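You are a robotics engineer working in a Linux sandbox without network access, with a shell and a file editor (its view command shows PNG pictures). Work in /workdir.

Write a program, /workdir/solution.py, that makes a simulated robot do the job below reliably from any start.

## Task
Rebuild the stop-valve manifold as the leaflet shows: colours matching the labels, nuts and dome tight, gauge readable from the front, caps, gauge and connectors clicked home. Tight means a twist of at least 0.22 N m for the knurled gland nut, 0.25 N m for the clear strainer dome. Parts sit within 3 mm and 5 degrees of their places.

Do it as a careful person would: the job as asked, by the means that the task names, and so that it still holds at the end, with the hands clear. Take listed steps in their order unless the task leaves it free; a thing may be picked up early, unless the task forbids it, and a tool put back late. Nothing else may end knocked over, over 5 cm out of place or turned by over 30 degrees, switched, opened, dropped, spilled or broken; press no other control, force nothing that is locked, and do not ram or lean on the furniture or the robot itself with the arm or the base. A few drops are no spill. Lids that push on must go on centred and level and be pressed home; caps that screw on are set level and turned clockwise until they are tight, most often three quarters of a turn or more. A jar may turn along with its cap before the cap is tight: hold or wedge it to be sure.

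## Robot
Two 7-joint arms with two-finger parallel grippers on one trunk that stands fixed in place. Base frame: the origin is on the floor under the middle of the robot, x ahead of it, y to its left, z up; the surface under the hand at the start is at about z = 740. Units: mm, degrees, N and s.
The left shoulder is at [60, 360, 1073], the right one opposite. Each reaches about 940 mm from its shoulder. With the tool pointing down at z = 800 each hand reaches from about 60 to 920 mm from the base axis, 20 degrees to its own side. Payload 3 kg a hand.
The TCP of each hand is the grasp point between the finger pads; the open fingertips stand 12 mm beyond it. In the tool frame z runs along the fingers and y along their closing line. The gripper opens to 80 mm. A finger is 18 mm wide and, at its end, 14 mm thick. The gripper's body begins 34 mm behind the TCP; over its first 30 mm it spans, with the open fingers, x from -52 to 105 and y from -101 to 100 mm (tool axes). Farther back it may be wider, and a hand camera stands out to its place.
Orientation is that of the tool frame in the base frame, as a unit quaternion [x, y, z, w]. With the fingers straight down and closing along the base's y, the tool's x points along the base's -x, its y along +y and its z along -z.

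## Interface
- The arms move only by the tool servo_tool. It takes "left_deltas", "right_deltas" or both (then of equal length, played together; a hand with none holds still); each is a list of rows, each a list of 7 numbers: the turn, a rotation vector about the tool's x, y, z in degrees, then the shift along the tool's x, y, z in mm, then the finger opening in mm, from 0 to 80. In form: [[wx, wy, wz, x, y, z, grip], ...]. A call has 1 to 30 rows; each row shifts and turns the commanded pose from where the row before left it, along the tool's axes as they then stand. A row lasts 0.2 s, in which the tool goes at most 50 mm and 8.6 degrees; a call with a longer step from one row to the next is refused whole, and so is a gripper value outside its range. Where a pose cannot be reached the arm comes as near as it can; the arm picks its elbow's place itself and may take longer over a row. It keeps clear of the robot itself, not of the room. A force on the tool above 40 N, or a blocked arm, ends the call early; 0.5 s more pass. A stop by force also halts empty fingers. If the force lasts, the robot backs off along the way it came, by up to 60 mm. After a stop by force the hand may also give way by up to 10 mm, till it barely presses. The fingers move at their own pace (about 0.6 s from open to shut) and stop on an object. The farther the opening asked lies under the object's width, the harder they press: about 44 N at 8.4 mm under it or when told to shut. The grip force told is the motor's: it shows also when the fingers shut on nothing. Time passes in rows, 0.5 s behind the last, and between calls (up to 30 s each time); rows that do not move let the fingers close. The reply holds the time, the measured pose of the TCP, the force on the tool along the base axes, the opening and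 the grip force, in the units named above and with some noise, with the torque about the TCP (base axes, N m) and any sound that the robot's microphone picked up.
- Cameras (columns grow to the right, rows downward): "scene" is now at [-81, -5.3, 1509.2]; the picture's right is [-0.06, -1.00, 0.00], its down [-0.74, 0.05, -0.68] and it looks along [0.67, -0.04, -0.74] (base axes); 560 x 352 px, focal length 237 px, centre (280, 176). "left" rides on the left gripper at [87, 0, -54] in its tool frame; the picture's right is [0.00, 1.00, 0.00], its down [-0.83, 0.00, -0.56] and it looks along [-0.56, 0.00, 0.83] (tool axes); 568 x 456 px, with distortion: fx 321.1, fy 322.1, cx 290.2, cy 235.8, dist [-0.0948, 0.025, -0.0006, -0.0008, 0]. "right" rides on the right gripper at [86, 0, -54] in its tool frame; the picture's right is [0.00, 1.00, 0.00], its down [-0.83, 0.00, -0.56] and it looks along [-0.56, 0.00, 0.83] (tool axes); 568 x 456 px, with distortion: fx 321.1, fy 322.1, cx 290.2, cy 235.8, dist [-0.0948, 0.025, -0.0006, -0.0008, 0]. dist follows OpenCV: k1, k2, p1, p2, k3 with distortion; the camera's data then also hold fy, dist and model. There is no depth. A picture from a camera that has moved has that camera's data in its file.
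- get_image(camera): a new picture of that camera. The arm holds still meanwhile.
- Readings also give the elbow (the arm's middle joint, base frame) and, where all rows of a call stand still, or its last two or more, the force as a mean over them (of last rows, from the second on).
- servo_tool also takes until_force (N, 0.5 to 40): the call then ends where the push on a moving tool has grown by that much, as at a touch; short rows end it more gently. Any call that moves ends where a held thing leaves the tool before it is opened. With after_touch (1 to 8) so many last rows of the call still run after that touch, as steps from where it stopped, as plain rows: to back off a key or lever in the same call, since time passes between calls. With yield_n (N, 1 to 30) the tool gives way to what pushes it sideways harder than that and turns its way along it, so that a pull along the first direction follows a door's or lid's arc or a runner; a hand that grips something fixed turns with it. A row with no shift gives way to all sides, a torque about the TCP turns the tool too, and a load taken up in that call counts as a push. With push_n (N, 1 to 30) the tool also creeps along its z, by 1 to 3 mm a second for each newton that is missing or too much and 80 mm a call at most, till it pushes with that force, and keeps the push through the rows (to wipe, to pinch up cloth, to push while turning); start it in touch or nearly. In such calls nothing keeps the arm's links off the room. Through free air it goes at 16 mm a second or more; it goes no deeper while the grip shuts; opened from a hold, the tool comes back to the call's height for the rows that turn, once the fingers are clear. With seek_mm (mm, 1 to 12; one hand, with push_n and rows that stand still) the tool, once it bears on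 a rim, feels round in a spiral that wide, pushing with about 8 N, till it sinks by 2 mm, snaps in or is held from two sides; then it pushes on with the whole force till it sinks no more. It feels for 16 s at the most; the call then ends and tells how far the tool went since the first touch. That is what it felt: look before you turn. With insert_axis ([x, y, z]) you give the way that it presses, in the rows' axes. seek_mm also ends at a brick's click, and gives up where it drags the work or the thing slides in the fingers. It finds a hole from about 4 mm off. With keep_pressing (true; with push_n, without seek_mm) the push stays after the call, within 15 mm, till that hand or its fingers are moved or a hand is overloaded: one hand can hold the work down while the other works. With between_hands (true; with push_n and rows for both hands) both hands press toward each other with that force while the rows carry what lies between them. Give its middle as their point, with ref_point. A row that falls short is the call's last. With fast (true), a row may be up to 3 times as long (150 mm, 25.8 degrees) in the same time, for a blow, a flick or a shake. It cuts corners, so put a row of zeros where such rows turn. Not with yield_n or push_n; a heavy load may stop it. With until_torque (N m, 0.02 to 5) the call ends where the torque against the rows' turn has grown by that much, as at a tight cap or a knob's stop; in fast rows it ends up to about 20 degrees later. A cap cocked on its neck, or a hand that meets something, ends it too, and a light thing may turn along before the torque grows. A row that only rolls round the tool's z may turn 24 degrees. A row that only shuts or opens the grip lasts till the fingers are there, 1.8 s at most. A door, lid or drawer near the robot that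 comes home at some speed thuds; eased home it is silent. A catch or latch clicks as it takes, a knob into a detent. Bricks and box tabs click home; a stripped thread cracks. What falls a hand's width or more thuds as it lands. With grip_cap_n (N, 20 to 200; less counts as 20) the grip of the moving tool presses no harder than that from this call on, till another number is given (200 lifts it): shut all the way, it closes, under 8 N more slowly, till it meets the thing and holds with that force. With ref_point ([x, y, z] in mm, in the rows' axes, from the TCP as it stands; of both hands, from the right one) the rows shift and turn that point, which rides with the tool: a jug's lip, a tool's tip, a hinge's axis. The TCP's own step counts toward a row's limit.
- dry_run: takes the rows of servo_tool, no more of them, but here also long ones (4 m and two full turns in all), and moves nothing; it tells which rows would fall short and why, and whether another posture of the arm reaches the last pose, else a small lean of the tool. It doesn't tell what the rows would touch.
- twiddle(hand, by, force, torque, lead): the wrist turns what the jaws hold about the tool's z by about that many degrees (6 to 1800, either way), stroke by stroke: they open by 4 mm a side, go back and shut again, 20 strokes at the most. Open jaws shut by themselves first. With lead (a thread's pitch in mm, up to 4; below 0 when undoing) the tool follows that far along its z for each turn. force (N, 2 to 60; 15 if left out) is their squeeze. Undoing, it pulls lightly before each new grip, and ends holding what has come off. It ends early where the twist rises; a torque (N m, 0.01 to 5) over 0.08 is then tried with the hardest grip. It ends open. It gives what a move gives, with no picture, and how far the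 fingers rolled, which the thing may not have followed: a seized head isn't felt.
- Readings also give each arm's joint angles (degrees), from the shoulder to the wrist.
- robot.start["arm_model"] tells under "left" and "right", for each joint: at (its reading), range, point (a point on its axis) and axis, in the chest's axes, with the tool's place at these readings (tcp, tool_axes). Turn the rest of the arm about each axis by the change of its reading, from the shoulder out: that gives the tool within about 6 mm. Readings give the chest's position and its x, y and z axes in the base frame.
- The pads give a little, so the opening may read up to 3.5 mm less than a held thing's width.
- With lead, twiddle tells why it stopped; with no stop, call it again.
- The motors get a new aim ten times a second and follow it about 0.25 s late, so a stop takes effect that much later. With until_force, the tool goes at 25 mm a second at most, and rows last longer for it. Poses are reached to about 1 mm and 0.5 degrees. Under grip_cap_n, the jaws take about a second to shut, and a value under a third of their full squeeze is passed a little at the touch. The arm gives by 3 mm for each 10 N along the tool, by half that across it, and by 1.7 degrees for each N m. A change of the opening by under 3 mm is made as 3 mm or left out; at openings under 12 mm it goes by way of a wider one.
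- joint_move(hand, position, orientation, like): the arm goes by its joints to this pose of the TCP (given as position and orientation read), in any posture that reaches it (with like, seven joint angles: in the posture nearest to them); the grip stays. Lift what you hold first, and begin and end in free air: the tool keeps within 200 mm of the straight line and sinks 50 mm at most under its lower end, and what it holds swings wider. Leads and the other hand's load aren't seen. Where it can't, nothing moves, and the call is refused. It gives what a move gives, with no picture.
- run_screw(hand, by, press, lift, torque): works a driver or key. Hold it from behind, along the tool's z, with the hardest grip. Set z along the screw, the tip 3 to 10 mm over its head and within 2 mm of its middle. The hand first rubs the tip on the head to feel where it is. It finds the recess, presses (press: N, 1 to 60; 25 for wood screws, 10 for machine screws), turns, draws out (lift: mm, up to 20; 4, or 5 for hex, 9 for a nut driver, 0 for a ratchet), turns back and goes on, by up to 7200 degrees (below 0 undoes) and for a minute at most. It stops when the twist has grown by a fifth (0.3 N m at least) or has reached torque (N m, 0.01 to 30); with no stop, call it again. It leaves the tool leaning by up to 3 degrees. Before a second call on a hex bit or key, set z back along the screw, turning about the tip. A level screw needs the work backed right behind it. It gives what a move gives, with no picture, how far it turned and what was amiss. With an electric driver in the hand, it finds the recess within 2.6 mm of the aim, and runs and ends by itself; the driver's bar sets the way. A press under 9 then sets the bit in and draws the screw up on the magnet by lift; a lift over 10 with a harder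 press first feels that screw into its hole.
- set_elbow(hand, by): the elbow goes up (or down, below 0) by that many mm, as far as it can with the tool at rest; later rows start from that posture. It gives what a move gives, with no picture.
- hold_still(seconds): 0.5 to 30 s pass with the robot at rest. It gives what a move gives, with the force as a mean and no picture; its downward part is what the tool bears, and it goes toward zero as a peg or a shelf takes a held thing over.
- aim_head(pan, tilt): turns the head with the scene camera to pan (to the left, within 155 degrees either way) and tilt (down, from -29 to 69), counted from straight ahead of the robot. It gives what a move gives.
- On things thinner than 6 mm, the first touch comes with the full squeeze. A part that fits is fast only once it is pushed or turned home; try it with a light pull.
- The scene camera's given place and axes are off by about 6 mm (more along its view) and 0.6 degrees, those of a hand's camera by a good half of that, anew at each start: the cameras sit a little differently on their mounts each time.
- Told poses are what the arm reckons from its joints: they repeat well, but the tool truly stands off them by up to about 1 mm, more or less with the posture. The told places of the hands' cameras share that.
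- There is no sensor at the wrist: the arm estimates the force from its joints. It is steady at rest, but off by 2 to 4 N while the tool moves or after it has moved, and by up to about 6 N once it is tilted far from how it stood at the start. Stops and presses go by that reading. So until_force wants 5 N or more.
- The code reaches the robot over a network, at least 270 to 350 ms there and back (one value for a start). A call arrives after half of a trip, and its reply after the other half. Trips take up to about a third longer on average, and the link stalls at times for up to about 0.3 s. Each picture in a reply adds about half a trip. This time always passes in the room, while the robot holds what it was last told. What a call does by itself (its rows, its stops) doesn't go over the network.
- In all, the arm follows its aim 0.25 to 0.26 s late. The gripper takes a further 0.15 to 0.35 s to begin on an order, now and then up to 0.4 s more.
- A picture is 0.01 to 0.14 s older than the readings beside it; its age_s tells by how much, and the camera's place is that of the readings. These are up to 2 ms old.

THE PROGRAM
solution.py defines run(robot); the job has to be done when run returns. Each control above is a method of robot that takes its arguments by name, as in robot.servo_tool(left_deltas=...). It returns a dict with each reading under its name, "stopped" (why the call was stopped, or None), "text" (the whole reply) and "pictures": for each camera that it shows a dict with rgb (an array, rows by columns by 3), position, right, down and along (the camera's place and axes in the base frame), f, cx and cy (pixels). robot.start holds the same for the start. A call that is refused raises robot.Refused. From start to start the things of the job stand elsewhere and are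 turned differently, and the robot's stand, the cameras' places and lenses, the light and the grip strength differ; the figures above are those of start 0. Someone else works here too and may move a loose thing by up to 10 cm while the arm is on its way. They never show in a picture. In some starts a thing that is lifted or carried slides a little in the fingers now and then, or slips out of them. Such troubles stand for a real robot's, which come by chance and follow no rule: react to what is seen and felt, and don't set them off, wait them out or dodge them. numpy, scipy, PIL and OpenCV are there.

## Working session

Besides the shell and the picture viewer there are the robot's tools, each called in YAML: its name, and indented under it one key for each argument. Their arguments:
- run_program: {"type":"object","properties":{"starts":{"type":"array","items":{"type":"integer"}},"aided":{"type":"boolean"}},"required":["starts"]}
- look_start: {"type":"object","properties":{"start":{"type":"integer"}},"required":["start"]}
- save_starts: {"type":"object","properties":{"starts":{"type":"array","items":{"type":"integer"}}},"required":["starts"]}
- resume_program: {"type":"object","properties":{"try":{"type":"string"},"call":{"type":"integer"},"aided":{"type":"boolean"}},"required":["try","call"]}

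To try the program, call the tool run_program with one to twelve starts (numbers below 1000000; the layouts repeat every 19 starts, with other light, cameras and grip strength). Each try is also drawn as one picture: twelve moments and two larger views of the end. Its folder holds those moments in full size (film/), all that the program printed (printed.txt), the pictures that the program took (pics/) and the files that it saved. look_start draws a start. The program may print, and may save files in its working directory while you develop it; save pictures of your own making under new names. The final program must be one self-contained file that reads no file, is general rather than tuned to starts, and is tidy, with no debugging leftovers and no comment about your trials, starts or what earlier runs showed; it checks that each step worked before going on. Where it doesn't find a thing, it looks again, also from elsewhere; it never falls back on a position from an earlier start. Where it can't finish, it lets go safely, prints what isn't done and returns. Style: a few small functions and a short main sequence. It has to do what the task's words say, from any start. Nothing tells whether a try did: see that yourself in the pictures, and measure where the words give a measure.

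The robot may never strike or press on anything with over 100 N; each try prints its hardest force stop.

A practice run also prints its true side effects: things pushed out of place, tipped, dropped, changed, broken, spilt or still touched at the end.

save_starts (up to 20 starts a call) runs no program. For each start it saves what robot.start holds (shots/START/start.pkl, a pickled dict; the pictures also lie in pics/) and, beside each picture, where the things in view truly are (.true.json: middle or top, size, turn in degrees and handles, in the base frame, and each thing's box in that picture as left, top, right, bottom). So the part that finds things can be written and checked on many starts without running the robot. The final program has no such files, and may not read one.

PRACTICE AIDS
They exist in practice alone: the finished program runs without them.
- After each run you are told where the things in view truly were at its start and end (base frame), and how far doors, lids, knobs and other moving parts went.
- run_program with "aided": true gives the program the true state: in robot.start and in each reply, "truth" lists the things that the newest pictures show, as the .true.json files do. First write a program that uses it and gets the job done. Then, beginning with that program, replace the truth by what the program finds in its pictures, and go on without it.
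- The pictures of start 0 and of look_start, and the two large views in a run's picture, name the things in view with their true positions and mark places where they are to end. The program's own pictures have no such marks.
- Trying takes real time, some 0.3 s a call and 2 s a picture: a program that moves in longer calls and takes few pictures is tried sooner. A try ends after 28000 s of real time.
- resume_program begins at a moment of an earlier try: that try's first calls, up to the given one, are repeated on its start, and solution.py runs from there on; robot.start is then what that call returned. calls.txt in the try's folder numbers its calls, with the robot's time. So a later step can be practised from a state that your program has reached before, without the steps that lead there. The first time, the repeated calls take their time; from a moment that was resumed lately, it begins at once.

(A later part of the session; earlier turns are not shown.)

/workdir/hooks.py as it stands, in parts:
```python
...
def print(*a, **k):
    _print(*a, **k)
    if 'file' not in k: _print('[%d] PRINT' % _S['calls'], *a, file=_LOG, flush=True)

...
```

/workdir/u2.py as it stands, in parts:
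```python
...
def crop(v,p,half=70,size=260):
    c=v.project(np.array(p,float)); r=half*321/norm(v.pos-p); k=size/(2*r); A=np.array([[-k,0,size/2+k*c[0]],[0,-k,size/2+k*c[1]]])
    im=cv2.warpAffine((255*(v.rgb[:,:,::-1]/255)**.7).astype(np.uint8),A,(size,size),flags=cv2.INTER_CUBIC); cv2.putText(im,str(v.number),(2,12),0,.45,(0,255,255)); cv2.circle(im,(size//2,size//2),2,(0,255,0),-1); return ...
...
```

run_program:
  starts: [336,337,338,339,340]

```text
start 336: the program ran to its end; ended at 1379 s after 640 calls; force stops 0; side effects: none; picture: runs/089_start336/film.png
truly, at the start (base frame, mm): red valve cartridge middle [463.0, 113.0, 767.0], turned -178.0 degrees; black handwheel middle [515.0, -304.0, 746.0], turned -134.0 degrees; blue valve cartridge middle [628.0, 165.0, 767.0], turned 2.0 degrees; black handwheel middle [431.0, -72.0, 746.0], turned -86.0 degrees; green valve cartridge middle [799.0, -79.0, 767.0], turned -166.0 degrees; black handwheel middle [406.0, -149.0, 746.0], turned -29.0 degrees; orange sealing ring middle [721.0, -336.0, 744.0], turned 43.0 degrees; gauze strainer middle [642.0, 223.0, 768.0], turned 172.0 degrees; knurled gland nut middle [471.0, 162.0, 747.0], turned -96.0 degrees; red index cap middle [528.0, -182.0, 747.0], turned -91.0 degrees; white hose connector middle [748.0, -52.0, 771.0], turned -90.0 degrees; knurled gland nut middle [581.0, 167.0, 747.0], turned -95.0 degrees; white hose connector middle [748.0, -102.0, 771.0], turned -90.0 degrees; knurled gland nut middle [681.0, 165.0, 747.0], turned -118.0 degrees; white hose connector middle [748.0, -152.0, 771.0], turned -90.0 degrees; clear strainer dome middle [834.0, 196.0, 767.0], turned -95.0 degrees
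truly, at the end (base frame, mm): black handwheel middle [650.0, -193.0, 826.0], turned 179.0 degrees; blue valve cartridge middle [649.0, -127.0, 813.0], turned 2.0 degrees; black handwheel middle [650.0, -127.0, 826.0], turned -90.0 degrees; green valve cartridge middle [649.0, -193.0, 813.0], turned -165.0 degrees; black handwheel middle [650.0, -61.0, 826.0], turned 0.0 degrees; orange sealing ring middle [649.0, 69.0, 790.0], turned 29.0 degrees; gauze strainer middle [648.0, 69.0, 814.0], turned -172.0 degrees; knurled gland nut middle [649.0, -61.0, 803.0], turned -120.0 degrees; red index cap middle [649.0, -61.0, 839.0], turned -105.0 degrees; white hose connector middle [591.0, -61.0, 789.0], turned -120.0 degrees; knurled gland nut middle [649.0, -127.0, 803.0], turned 151.0 degrees; blue index cap middle [649.0, -127.0, 839.0], turned -81.0 degrees; white hose connector middle [591.0, -127.0, 789.0], turned 135.0 degrees; knurled gland nut middle [649.0, -193.0, 803.0], turned -112.0 degrees; green index cap middle [649.0, -193.0, 839.0], turned -98.0 degrees; white hose connector middle [591.0, -193.0, 789.0], turned 165.0 degrees
red cartridge: it slipped out of the fingers
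handwheel: it is not where it was seen

start 337: the program ran to its end; ended at 1177 s after 587 calls; force stops 0; side effects: none; picture: runs/089_start337/film.png
truly, at the start (base frame, mm): red valve cartridge middle [489.0, 91.0, 767.0], turned -162.0 degrees; black handwheel middle [456.0, -165.0, 746.0], turned 20.0 degrees; blue valve cartridge middle [741.0, 79.0, 772.0], turned -90.0 degrees; black handwheel middle [498.0, -262.0, 746.0], turned -153.0 degrees; green valve cartridge middle [803.0, -8.0, 767.0], turned 91.0 degrees; black handwheel middle [634.0, -289.0, 746.0], turned 116.0 degrees; orange sealing ring middle [786.0, -332.0, 744.0], turned -34.0 degrees; gauze strainer middle [804.0, 118.0, 768.0], turned -111.0 degrees; knurled gland nut middle [511.0, 151.0, 747.0], turned 141.0 degrees; red index cap middle [521.0, 36.0, 747.0], turned -86.0 degrees; white hose connector middle [740.0, -71.0, 771.0], turned -90.0 degrees; knurled gland nut middle [608.0, 184.0, 747.0], turned -102.0 degrees; blue index cap middle [454.0, -84.0, 747.0], turned -76.0 degrees; white hose connector middle [740.0, -121.0, 771.0], turned -90.0 degrees; knurled gland nut middle [675.0, 188.0, 747.0], turned -82.0 degrees; green index cap middle [495.0, -30.0, 747.0], turned -107.0 degrees
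truly, at the end (base frame, mm): black handwheel middle [649.0, -61.0, 826.0], turned 45.0 degrees; blue valve cartridge middle [650.0, -127.0, 813.0], turned -120.0 degrees; black handwheel middle [650.0, -128.0, 826.0], turned -135.0 degrees; green valve cartridge middle [649.0, -194.0, 813.0], turned 91.0 degrees; black handwheel middle [650.0, -194.0, 826.0], turned 135.0 degrees; orange sealing ring middle [651.0, 69.0, 790.0], turned 16.0 degrees; gauze strainer middle [650.0, 68.0, 814.0], turned -126.0 degrees; knurled gland nut middle [650.0, -61.0, 803.0], turned 133.0 degrees; red index cap middle [650.0, -61.0, 839.0], turned -100.0 degrees; white hose connector middle [592.0, -127.0, 789.0], turned 120.0 degrees; knurled gland nut middle [650.0, -127.0, 803.0], turned -160.0 degrees; blue index cap middle [650.0, -127.0, 839.0], turned -75.0 degrees; white hose connector middle [592.0, -193.0, 789.0], turned 150.0 degrees; knurled gland nut middle [650.0, -193.0, 803.0], turned -99.0 degrees; green index cap middle [649.0, -194.0, 839.0], turned -122.0 degrees; white hose connector middle [592.0, -61.0, 789.0], turned 75.0 degrees

start 338: the program ran to its end; ended at 1166 s after 589 calls; force stops 0; side effects: none; picture: runs/089_start338/film.png
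truly, at the start (base frame, mm): red valve cartridge middle [503.0, -97.0, 767.0], turned 144.0 degrees; black handwheel middle [420.0, -161.0, 746.0], turned -40.0 degrees; blue valve cartridge middle [857.0, 61.0, 767.0], turned 157.0 degrees; black handwheel middle [462.0, -313.0, 746.0], turned 12.0 degrees; green valve cartridge middle [557.0, 42.0, 767.0], turned 104.0 degrees; black handwheel middle [598.0, -279.0, 746.0], turned 83.0 degrees; orange sealing ring middle [769.0, -334.0, 744.0], turned -89.0 degrees; gauze strainer middle [424.0, 38.0, 768.0], turned -133.0 degrees; knurled gland nut middle [592.0, 190.0, 747.0], turned -90.0 degrees; red index cap middle [545.0, -42.0, 747.0], turned -93.0 degrees; white hose connector middle [798.0, -52.0, 771.0], turned -90.0 degrees; knurled gland nut middle [553.0, 119.0, 747.0], turned -68.0 degrees; blue index cap middle [567.0, -188.0, 747.0], turned -87.0 degrees; white hose connector middle [798.0, -102.0, 771.0], turned -90.0 degrees; knurled gland nut middle [702.0, 189.0, 747.0], turned 63.0 degrees; green index cap middle [499.0, -53.0, 747.0], turned -103.0 degrees
truly, at the end (base frame, mm): red valve cartridge middle [700.0, -62.0, 813.0], turned 145.0 degrees; black handwheel middle [701.0, -194.0, 826.0], turned -44.0 degrees; blue valve cartridge middle [700.0, -127.0, 813.0], turned 158.0 degrees; black handwheel middle [701.0, -127.0, 826.0], turned 91.0 degrees; green valve cartridge middle [701.0, -194.0, 813.0], turned 74.0 degrees; black handwheel middle [700.0, -62.0, 826.0], turned 91.0 degrees; orange sealing ring middle [699.0, 68.0, 790.0], turned -102.0 degrees; gauze strainer middle [700.0, 68.0, 814.0], turned -117.0 degrees; knurled gland nut middle [700.0, -128.0, 803.0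], turned -124.0 degrees; red index cap middle [700.0, -62.0, 839.0], turned -92.0 degrees; white hose connector middle [643.0, -62.0, 789.0], turned -135.0 degrees; knurled gland nut middle [700.0, -62.0, 803.0], turned -92.0 degrees; blue index cap middle [700.0, -127.0, 839.0], turned -89.0 degrees; white hose connector middle [643.0, -128.0, 789.0], turned 104.0 degrees; knurled gland nut middle [701.0, -194.0, 803.0], turned 29.0 degrees; green index cap middle [701.0, -194.0, 839.0], turned -103.0 degrees

start 339: the program ran to its end; ended at 1214 s after 594 calls; force stops 0; side effects: none; picture: runs/089_start339/film.png
truly, at the start (base frame, mm): red valve cartridge middle [573.0, -109.0, 767.0], turned 95.0 degrees; black handwheel middle [484.0, -103.0, 746.0], turned 156.0 degrees; blue valve cartridge middle [549.0, 344.0, 767.0], turned -104.0 degrees; black handwheel middle [709.0, -96.0, 746.0], turned -159.0 degrees; green valve cartridge middle [802.0, 6.0, 767.0], turned -175.0 degrees; black handwheel middle [460.0, 107.0, 746.0], turned 102.0 degrees; orange sealing ring middle [424.0, 26.0, 744.0], turned -5.0 degrees; gauze strainer middle [422.0, 322.0, 768.0], turned 115.0 degrees; knurled gland nut middle [486.0, 315.0, 747.0], turned -86.0 degrees; red index cap middle [489.0, 160.0, 747.0], turned -96.0 degrees; white hose connector middle [748.0, 148.0, 771.0], turned -90.0 degrees; knurled gland nut middle [578.0, 401.0, 747.0], turned -92.0 degrees; blue index cap middle [522.0, 23.0, 747.0], turned -87.0 degrees; white hose connector middle [748.0, 98.0, 771.0], turned -90.0 degrees; knurled gland nut middle [677.0, 352.0, 747.0], turned -98.0 degrees; green index cap middle [520.0, 111.0, 747.0], turned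 82.0 degrees
truly, at the end (base frame, mm): black handwheel middle [649.0, 139.0, 826.0], turned -180.0 degrees; black handwheel middle [649.0, 7.0, 826.0], turned -180.0 degrees; green valve cartridge middle [649.0, 7.0, 813.0], turned -160.0 degrees; black handwheel middle [649.0, 73.0, 826.0], turned 135.0 degrees; orange sealing ring middle [648.0, 269.0, 790.0], turned 23.0 degrees; gauze strainer middle [648.0, 269.0, 814.0], turned 100.0 degrees; knurled gland nut middle [649.0, 139.0, 803.0], turned -148.0 degrees; white hose connector middle [591.0, 139.0, 789.0], turned -120.0 degrees; knurled gland nut middle [649.0, 73.0, 803.0], turned 153.0 degrees; blue index cap middle [649.0, 73.0, 839.0], turned -110.0 degrees; white hose connector middle [591.0, 73.0, 789.0], turned -60.0 degrees; knurled gland nut middle [649.0, 7.0, 803.0], turned -15.0 degrees; green index cap middle [649.0, 7.0, 839.0], turned 71.0 degrees; white hose connector middle [591.0, 7.0, 789.0], turned -90.0 degrees; clear strainer dome middle [649.0, 269.0, 821.0], turned -179.0 degrees; pressure gauge middle [649.0, 202.0, 793.0], turned -90.0 degrees
blue cap: it is not where it was seen

start 340: the program ran to its end; ended at 1222 s after 606 calls; force stops 1, the hardest at 42 N; side effects: none; picture: runs/089_start340/film.png
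truly, at the start (base frame, mm): red valve cartridge middle [746.0, 201.0, 767.0], turned 103.0 degrees; black handwheel middle [497.0, -191.0, 746.0], turned -54.0 degrees; blue valve cartridge middle [895.0, 178.0, 767.0], turned 161.0 degrees; black handwheel middle [528.0, -313.0, 746.0], turned 29.0 degrees; green valve cartridge middle [804.0, 115.0, 767.0], turned 11.0 degrees; black handwheel middle [771.0, -340.0, 746.0], turned -133.0 degrees; orange sealing ring middle [650.0, -301.0, 744.0], turned 121.0 degrees; gauze strainer middle [353.0, 54.0, 768.0], turned 85.0 degrees; knurled gland nut middle [523.0, 167.0, 747.0], turned 104.0 degrees; red index cap middle [501.0, -49.0, 747.0], turned -111.0 degrees; white hose connector middle [743.0, -68.0, 771.0], turned -92.0 degrees; knurled gland nut middle [605.0, 163.0, 747.0], turned -87.0 degrees; blue index cap middle [451.0, -60.0, 747.0], turned -67.0 degrees; white hose connector middle [741.0, -118.0, 771.0], turned -92.0 degrees; knurled gland nut middle [686.0, 154.0, 747.0], turned -178.0 degrees; green index cap middle [502.0, 14.0, 747.0], turned -92.0 degrees
truly, at the end (base frame, mm): black handwheel middle [649.0, -61.0, 826.0], turned -45.0 degrees; blue valve cartridge middle [649.0, -127.0, 813.0], turned 109.0 degrees; black handwheel middle [649.0, -127.0, 826.0], turned 89.0 degrees; black handwheel middle [649.0, -192.0, 826.0], turned 1.0 degrees; orange sealing ring middle [649.0, 70.0, 790.0], turned 107.0 degrees; gauze strainer middle [649.0, 70.0, 814.0], turned 55.0 degrees; knurled gland nut middle [649.0, -61.0, 803.0], turned 93.0 degrees; red index cap middle [649.0, -61.0, 839.0], turned -108.0 degrees; white hose connector middle [592.0, -127.0, 789.0], turned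 -48.0 degrees; knurled gland nut middle [650.0, -127.0, 803.0], turned -92.0 degrees; blue index cap middle [649.0, -127.0, 839.0], turned -67.0 degrees; white hose connector middle [592.0, -193.0, 789.0], turned -62.0 degrees; knurled gland nut middle [650.0, -193.0, 803.0], turned 55.0 degrees; green index cap middle [649.0, -192.0, 839.0], turned -93.0 degrees; white hose connector middle [591.0, -61.0, 789.0], turned 72.0 degrees; clear strainer dome middle [649.0, 69.0, 821.0], turned -125.0 degrees
gland nut: it is not where it was seen
```

```bash
cd /workdir && python3 measure2.py '088_*' '089_*' && cp pics/m1.png pics/m2.png; cat runs/08[89]_*/printed.txt | sort | uniq -c; python3 - <<'E'
import glob,cv2,numpy as np
ims=[]
for d in sorted(glob.glob('/workdir/runs/08[89]_*')):
    im=cv2.imread(sorted(glob.glob(d+'/film/*.png'))[-1]); 
    ims.append((d[-3:],im))
print(ims[0][1].shape)
out=[]
for s,im in ims:
    h,w=im.shape[:2]; c=im[int(.28*h):int(.62*h),int(.28*w):int(.68*w)]; c=cv2.resize(c,(560,300),interpolation=cv2.INTER_CUBIC); cv2.putText(c,s,(4,16),0,.6,(0,255,255)); out.append(c)
out+=[out[0]*0]*2
cv2.imwrite('/workdir/pics/m3.png',np.vstack([np.hstack(out[i:i+3]) for i in range(0,12,3)]))
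E
```

```text
      1 blue cap: it is not where it was seen
      1 gland nut: it is not where it was seen
      1 green cap: it is not where it was seen
      2 handwheel: it is not where it was seen
      1 red cartridge: it slipped out of the fingers
(400, 640, 3)
```

View /workdir/pics/m2.png

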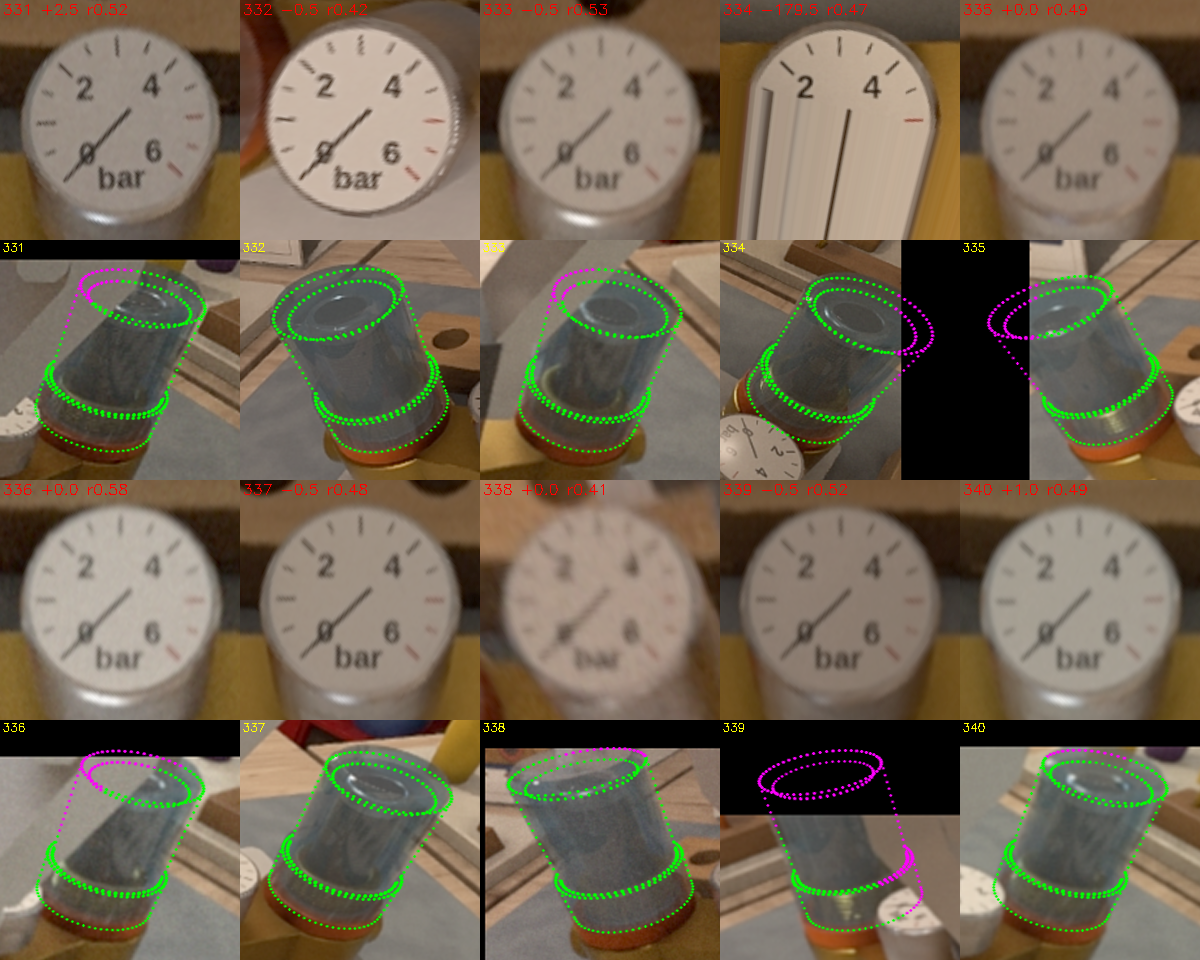

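View /workdir/pics/m3.png

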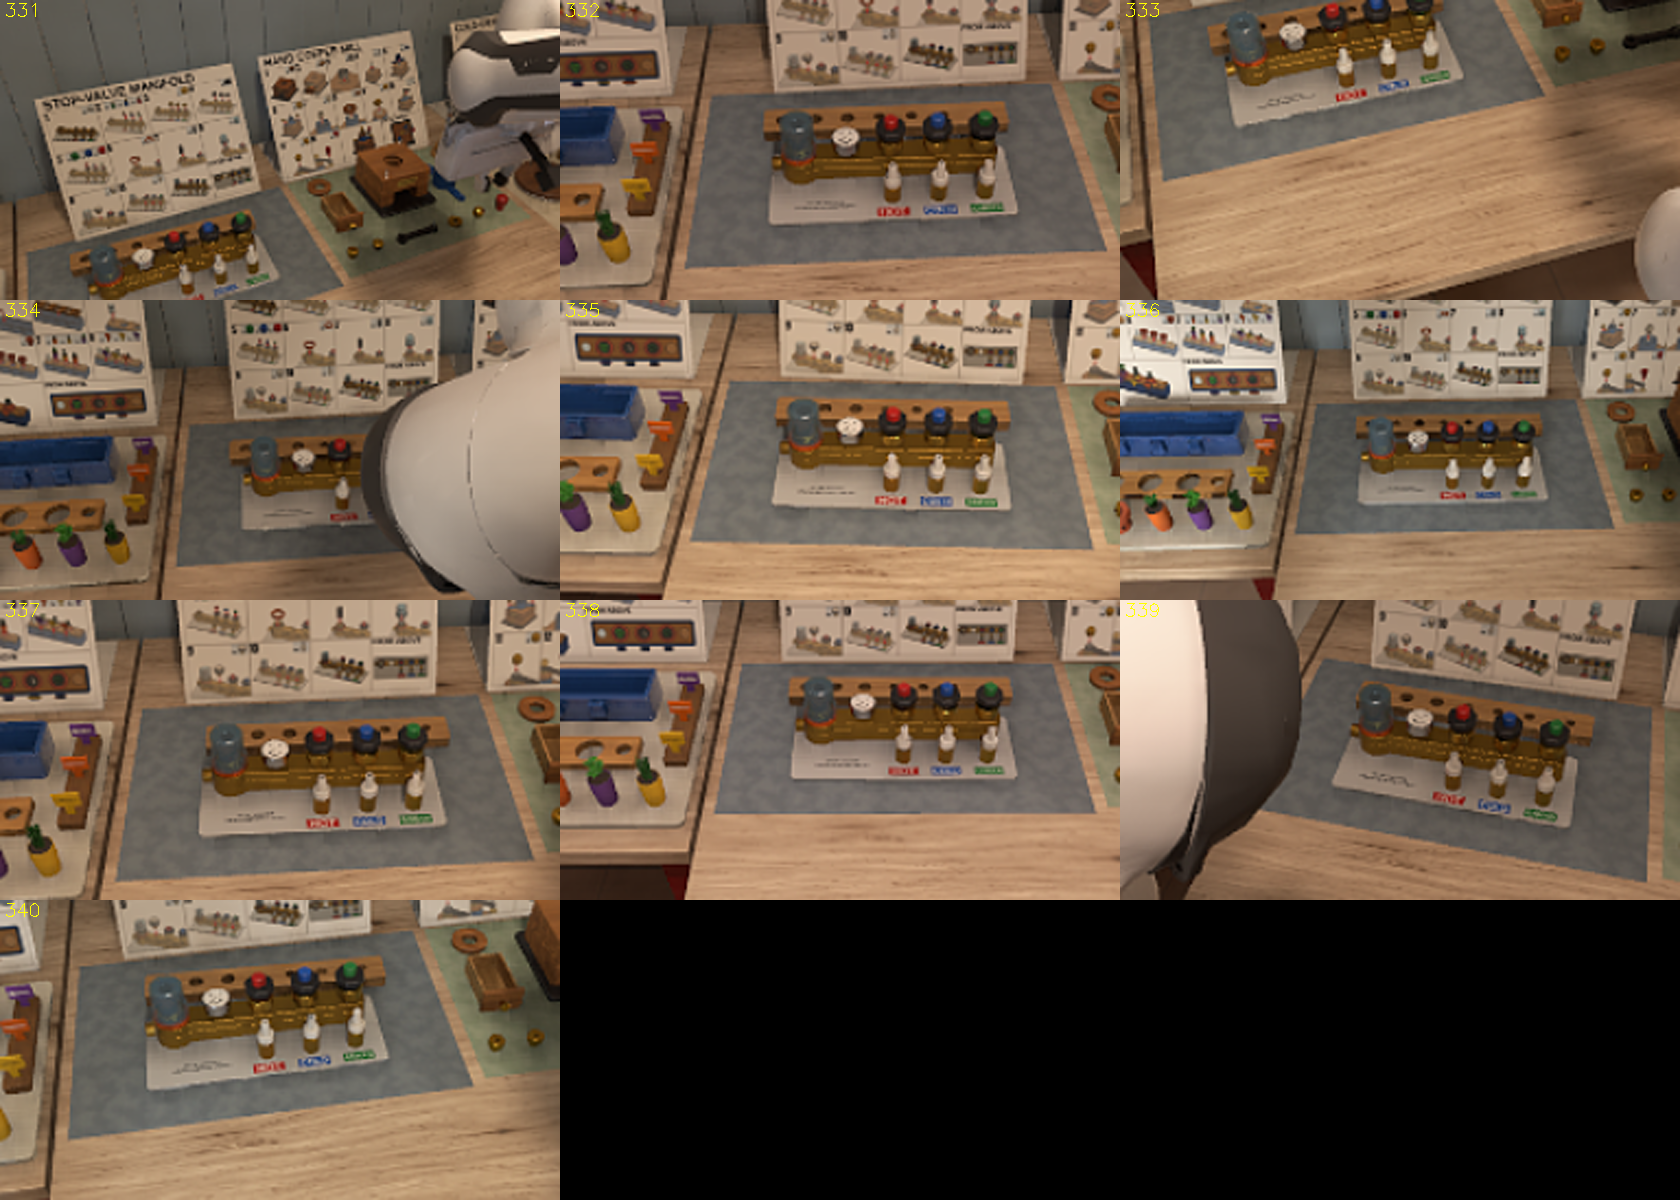

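```bash
cd /workdir; md5sum solution.py sol.py; wc -l solution.py; grep -nE "open\(|pickle|np\.load|imread|truth|imwrite" solution.py | head; ls runs/088_start334 runs/088_start334/film; tail -n 30 runs/088_start334/printed.txt; for d in runs/088_* runs/089_*; do echo "$d: $(grep -ci 'not done' $d/printed.txt)"; done
```

```text
0f8963cec9bdb81b6979582987bcda64  solution.py
0f8963cec9bdb81b6979582987bcda64  sol.py
1759 solution.py
runs/088_start334:
calls.txt
film
film.png
pics
printed.txt
solution.py

runs/088_start334/film:
00_0s.png
01_36s.png
02_100s.png
03_145s.png
04_204s.png
05_289s.png
06_400s.png
07_556s.png
08_767s.png
09_899s.png
10_1052s.png
11_1185s.png
runs/088_start331: 0
runs/088_start332: 0
runs/088_start333: 0
runs/088_start334: 0
runs/088_start335: 0
runs/089_start336: 0
runs/089_start337: 0
runs/089_start338: 0
runs/089_start339: 0
runs/089_start340: 0
```

View /workdir/runs/088_start334/film.png

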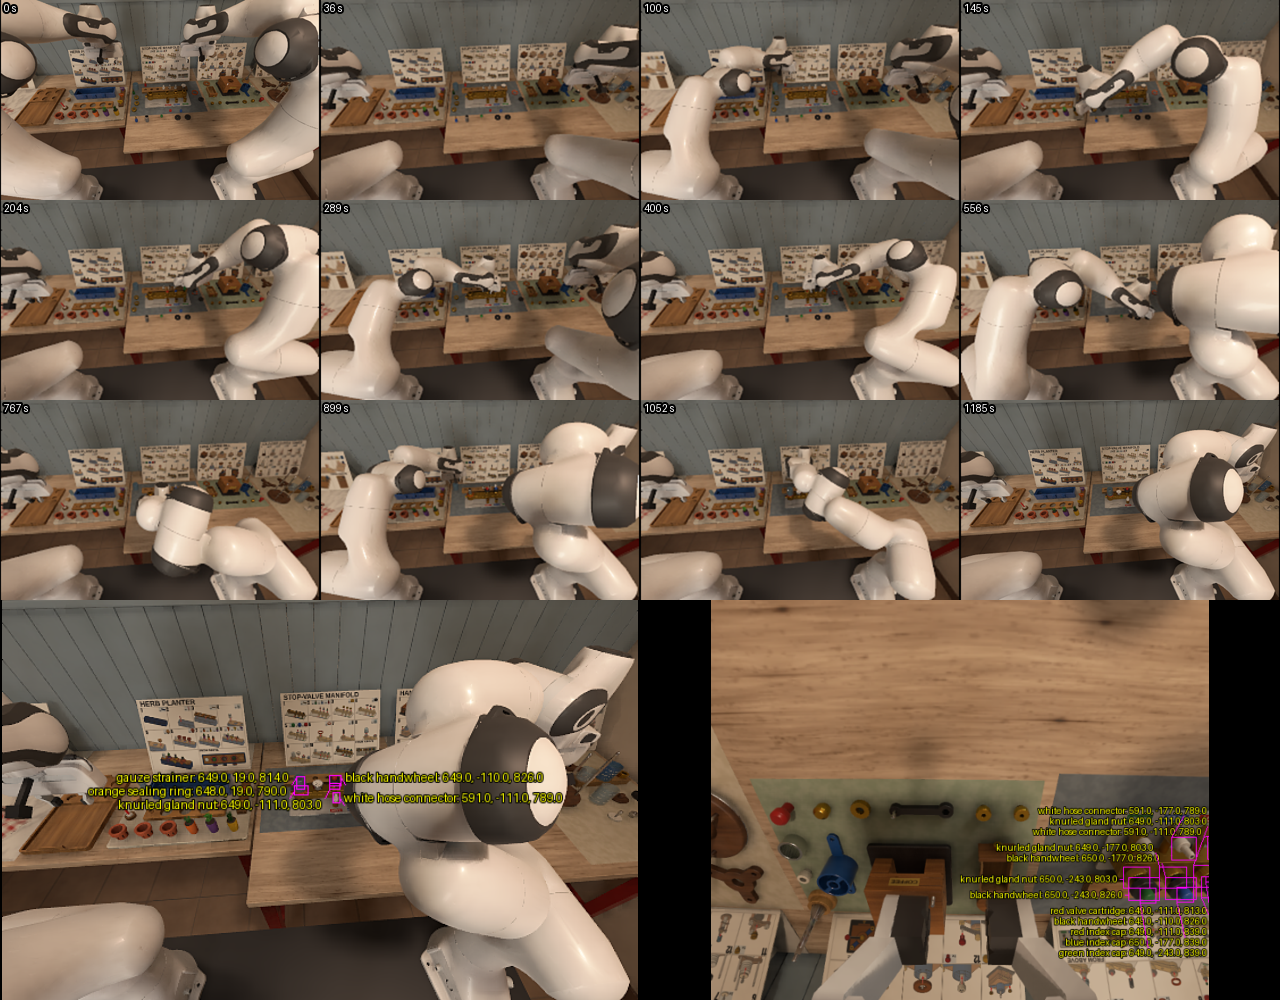

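```bash
cd /workdir; python3 -c "
from PIL import Image
im=Image.open('runs/088_start334/film.png'); print(im.size)
sx=im.size[0]/1280
c=im.crop((int(1060*sx),int(780*sx),int(1215*sx),int(930*sx))).resize((1085,1050),Image.LANCZOS); c.save('z334_end.png')
"; cat runs/088_start334/printed.txt | tail -n 20; echo ---; tail -n 45 runs/088_start334/calls.txt | cut -c1-260; echo ---; ls runs/088_start334/pics | tail -n 24
```

```text
(1280, 1000)
---
535 1088.5 s servo_tool
536 1092.9 s servo_tool
537 1094.4 s servo_tool
538 1094.7 s get_image
539 1098.5 s servo_tool
540 1098.8 s get_image
541 1102.2 s servo_tool
542 1102.5 s get_image
543 1104.2 s servo_tool
544 1107.0 s servo_tool
545 1112.5 s servo_tool
546 1113.8 s servo_tool
547 1114.1 s get_image
548 1116.9 s servo_tool
549 1117.2 s get_image
550 1119.9 s servo_tool
551 1121.3 s servo_tool
552 1124.3 s servo_tool
553 1128.5 s servo_tool
554 1129.9 s servo_tool
555 1131.5 s servo_tool
556 1137.7 s servo_tool
557 1141.9 s servo_tool
558 1143.3 s servo_tool
559 1143.6 s get_image
560 1147.6 s servo_tool
561 1147.9 s get_image
562 1151.3 s servo_tool
563 1151.5 s get_image
564 1153.2 s servo_tool
565 1156.0 s servo_tool
566 1159.2 s servo_tool
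567 1160.4 s servo_tool
568 1160.7 s get_image
569 1163.5 s servo_tool
570 1163.8 s get_image
571 1166.3 s servo_tool
572 1167.7 s servo_tool
573 1169.8 s servo_tool
574 1172.2 s servo_tool
575 1175.5 s servo_tool
576 1179.2 s servo_tool
577 1180.6 s servo_tool
578 1182.2 s servo_tool
579 1185.3 s servo_tool
---
580_right.json
580_right.png
582_right.json
582_right.png
592_right.json
592_right.png
594_right.json
594_right.png
596_right.json
596_right.png
602_right.json
602_right.png
604_right.json
604_right.png
614_right.json
614_right.png
616_right.json
616_right.png
618_right.json
618_right.png
623_right.json
623_right.png
625_right.json
625_right.png
```

View /workdir/z334_end.png

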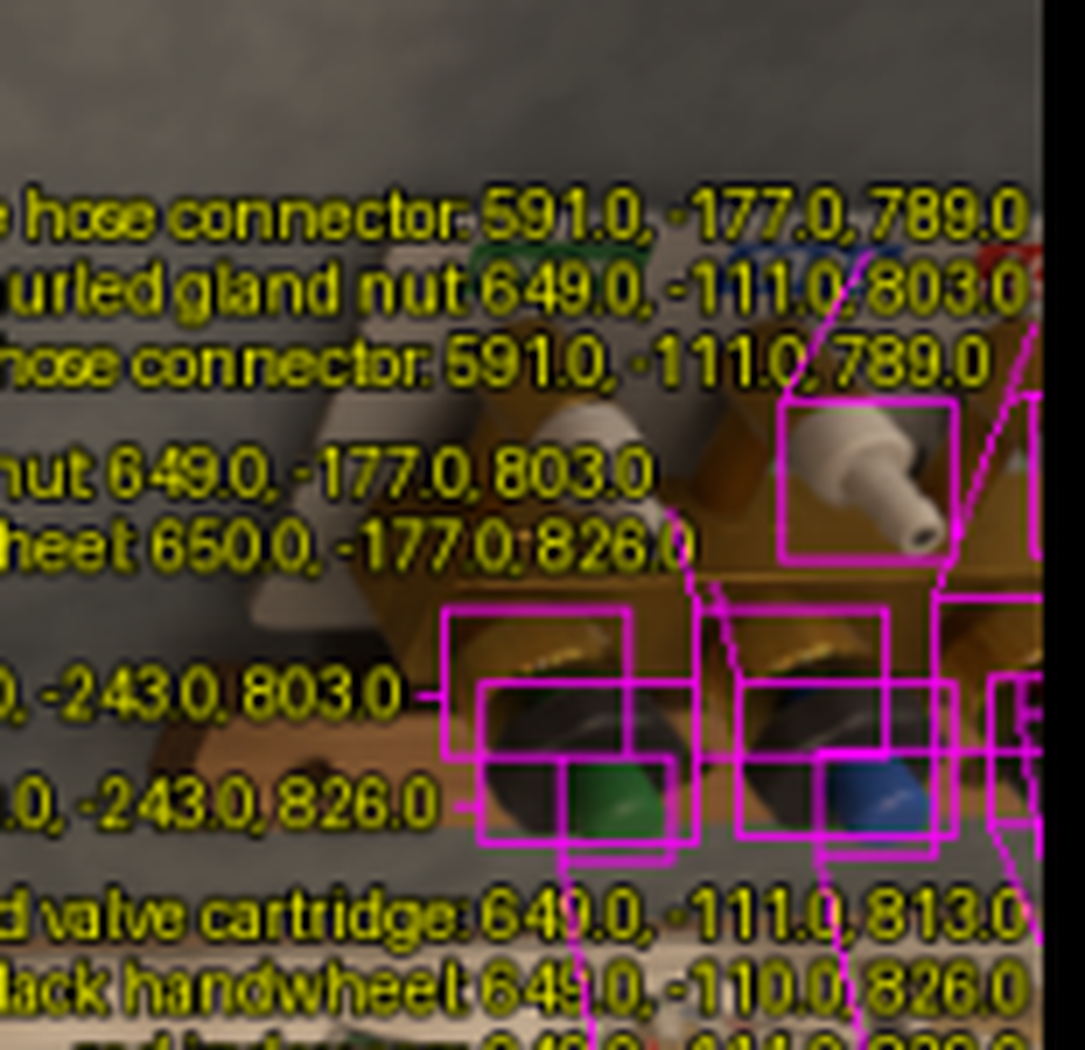

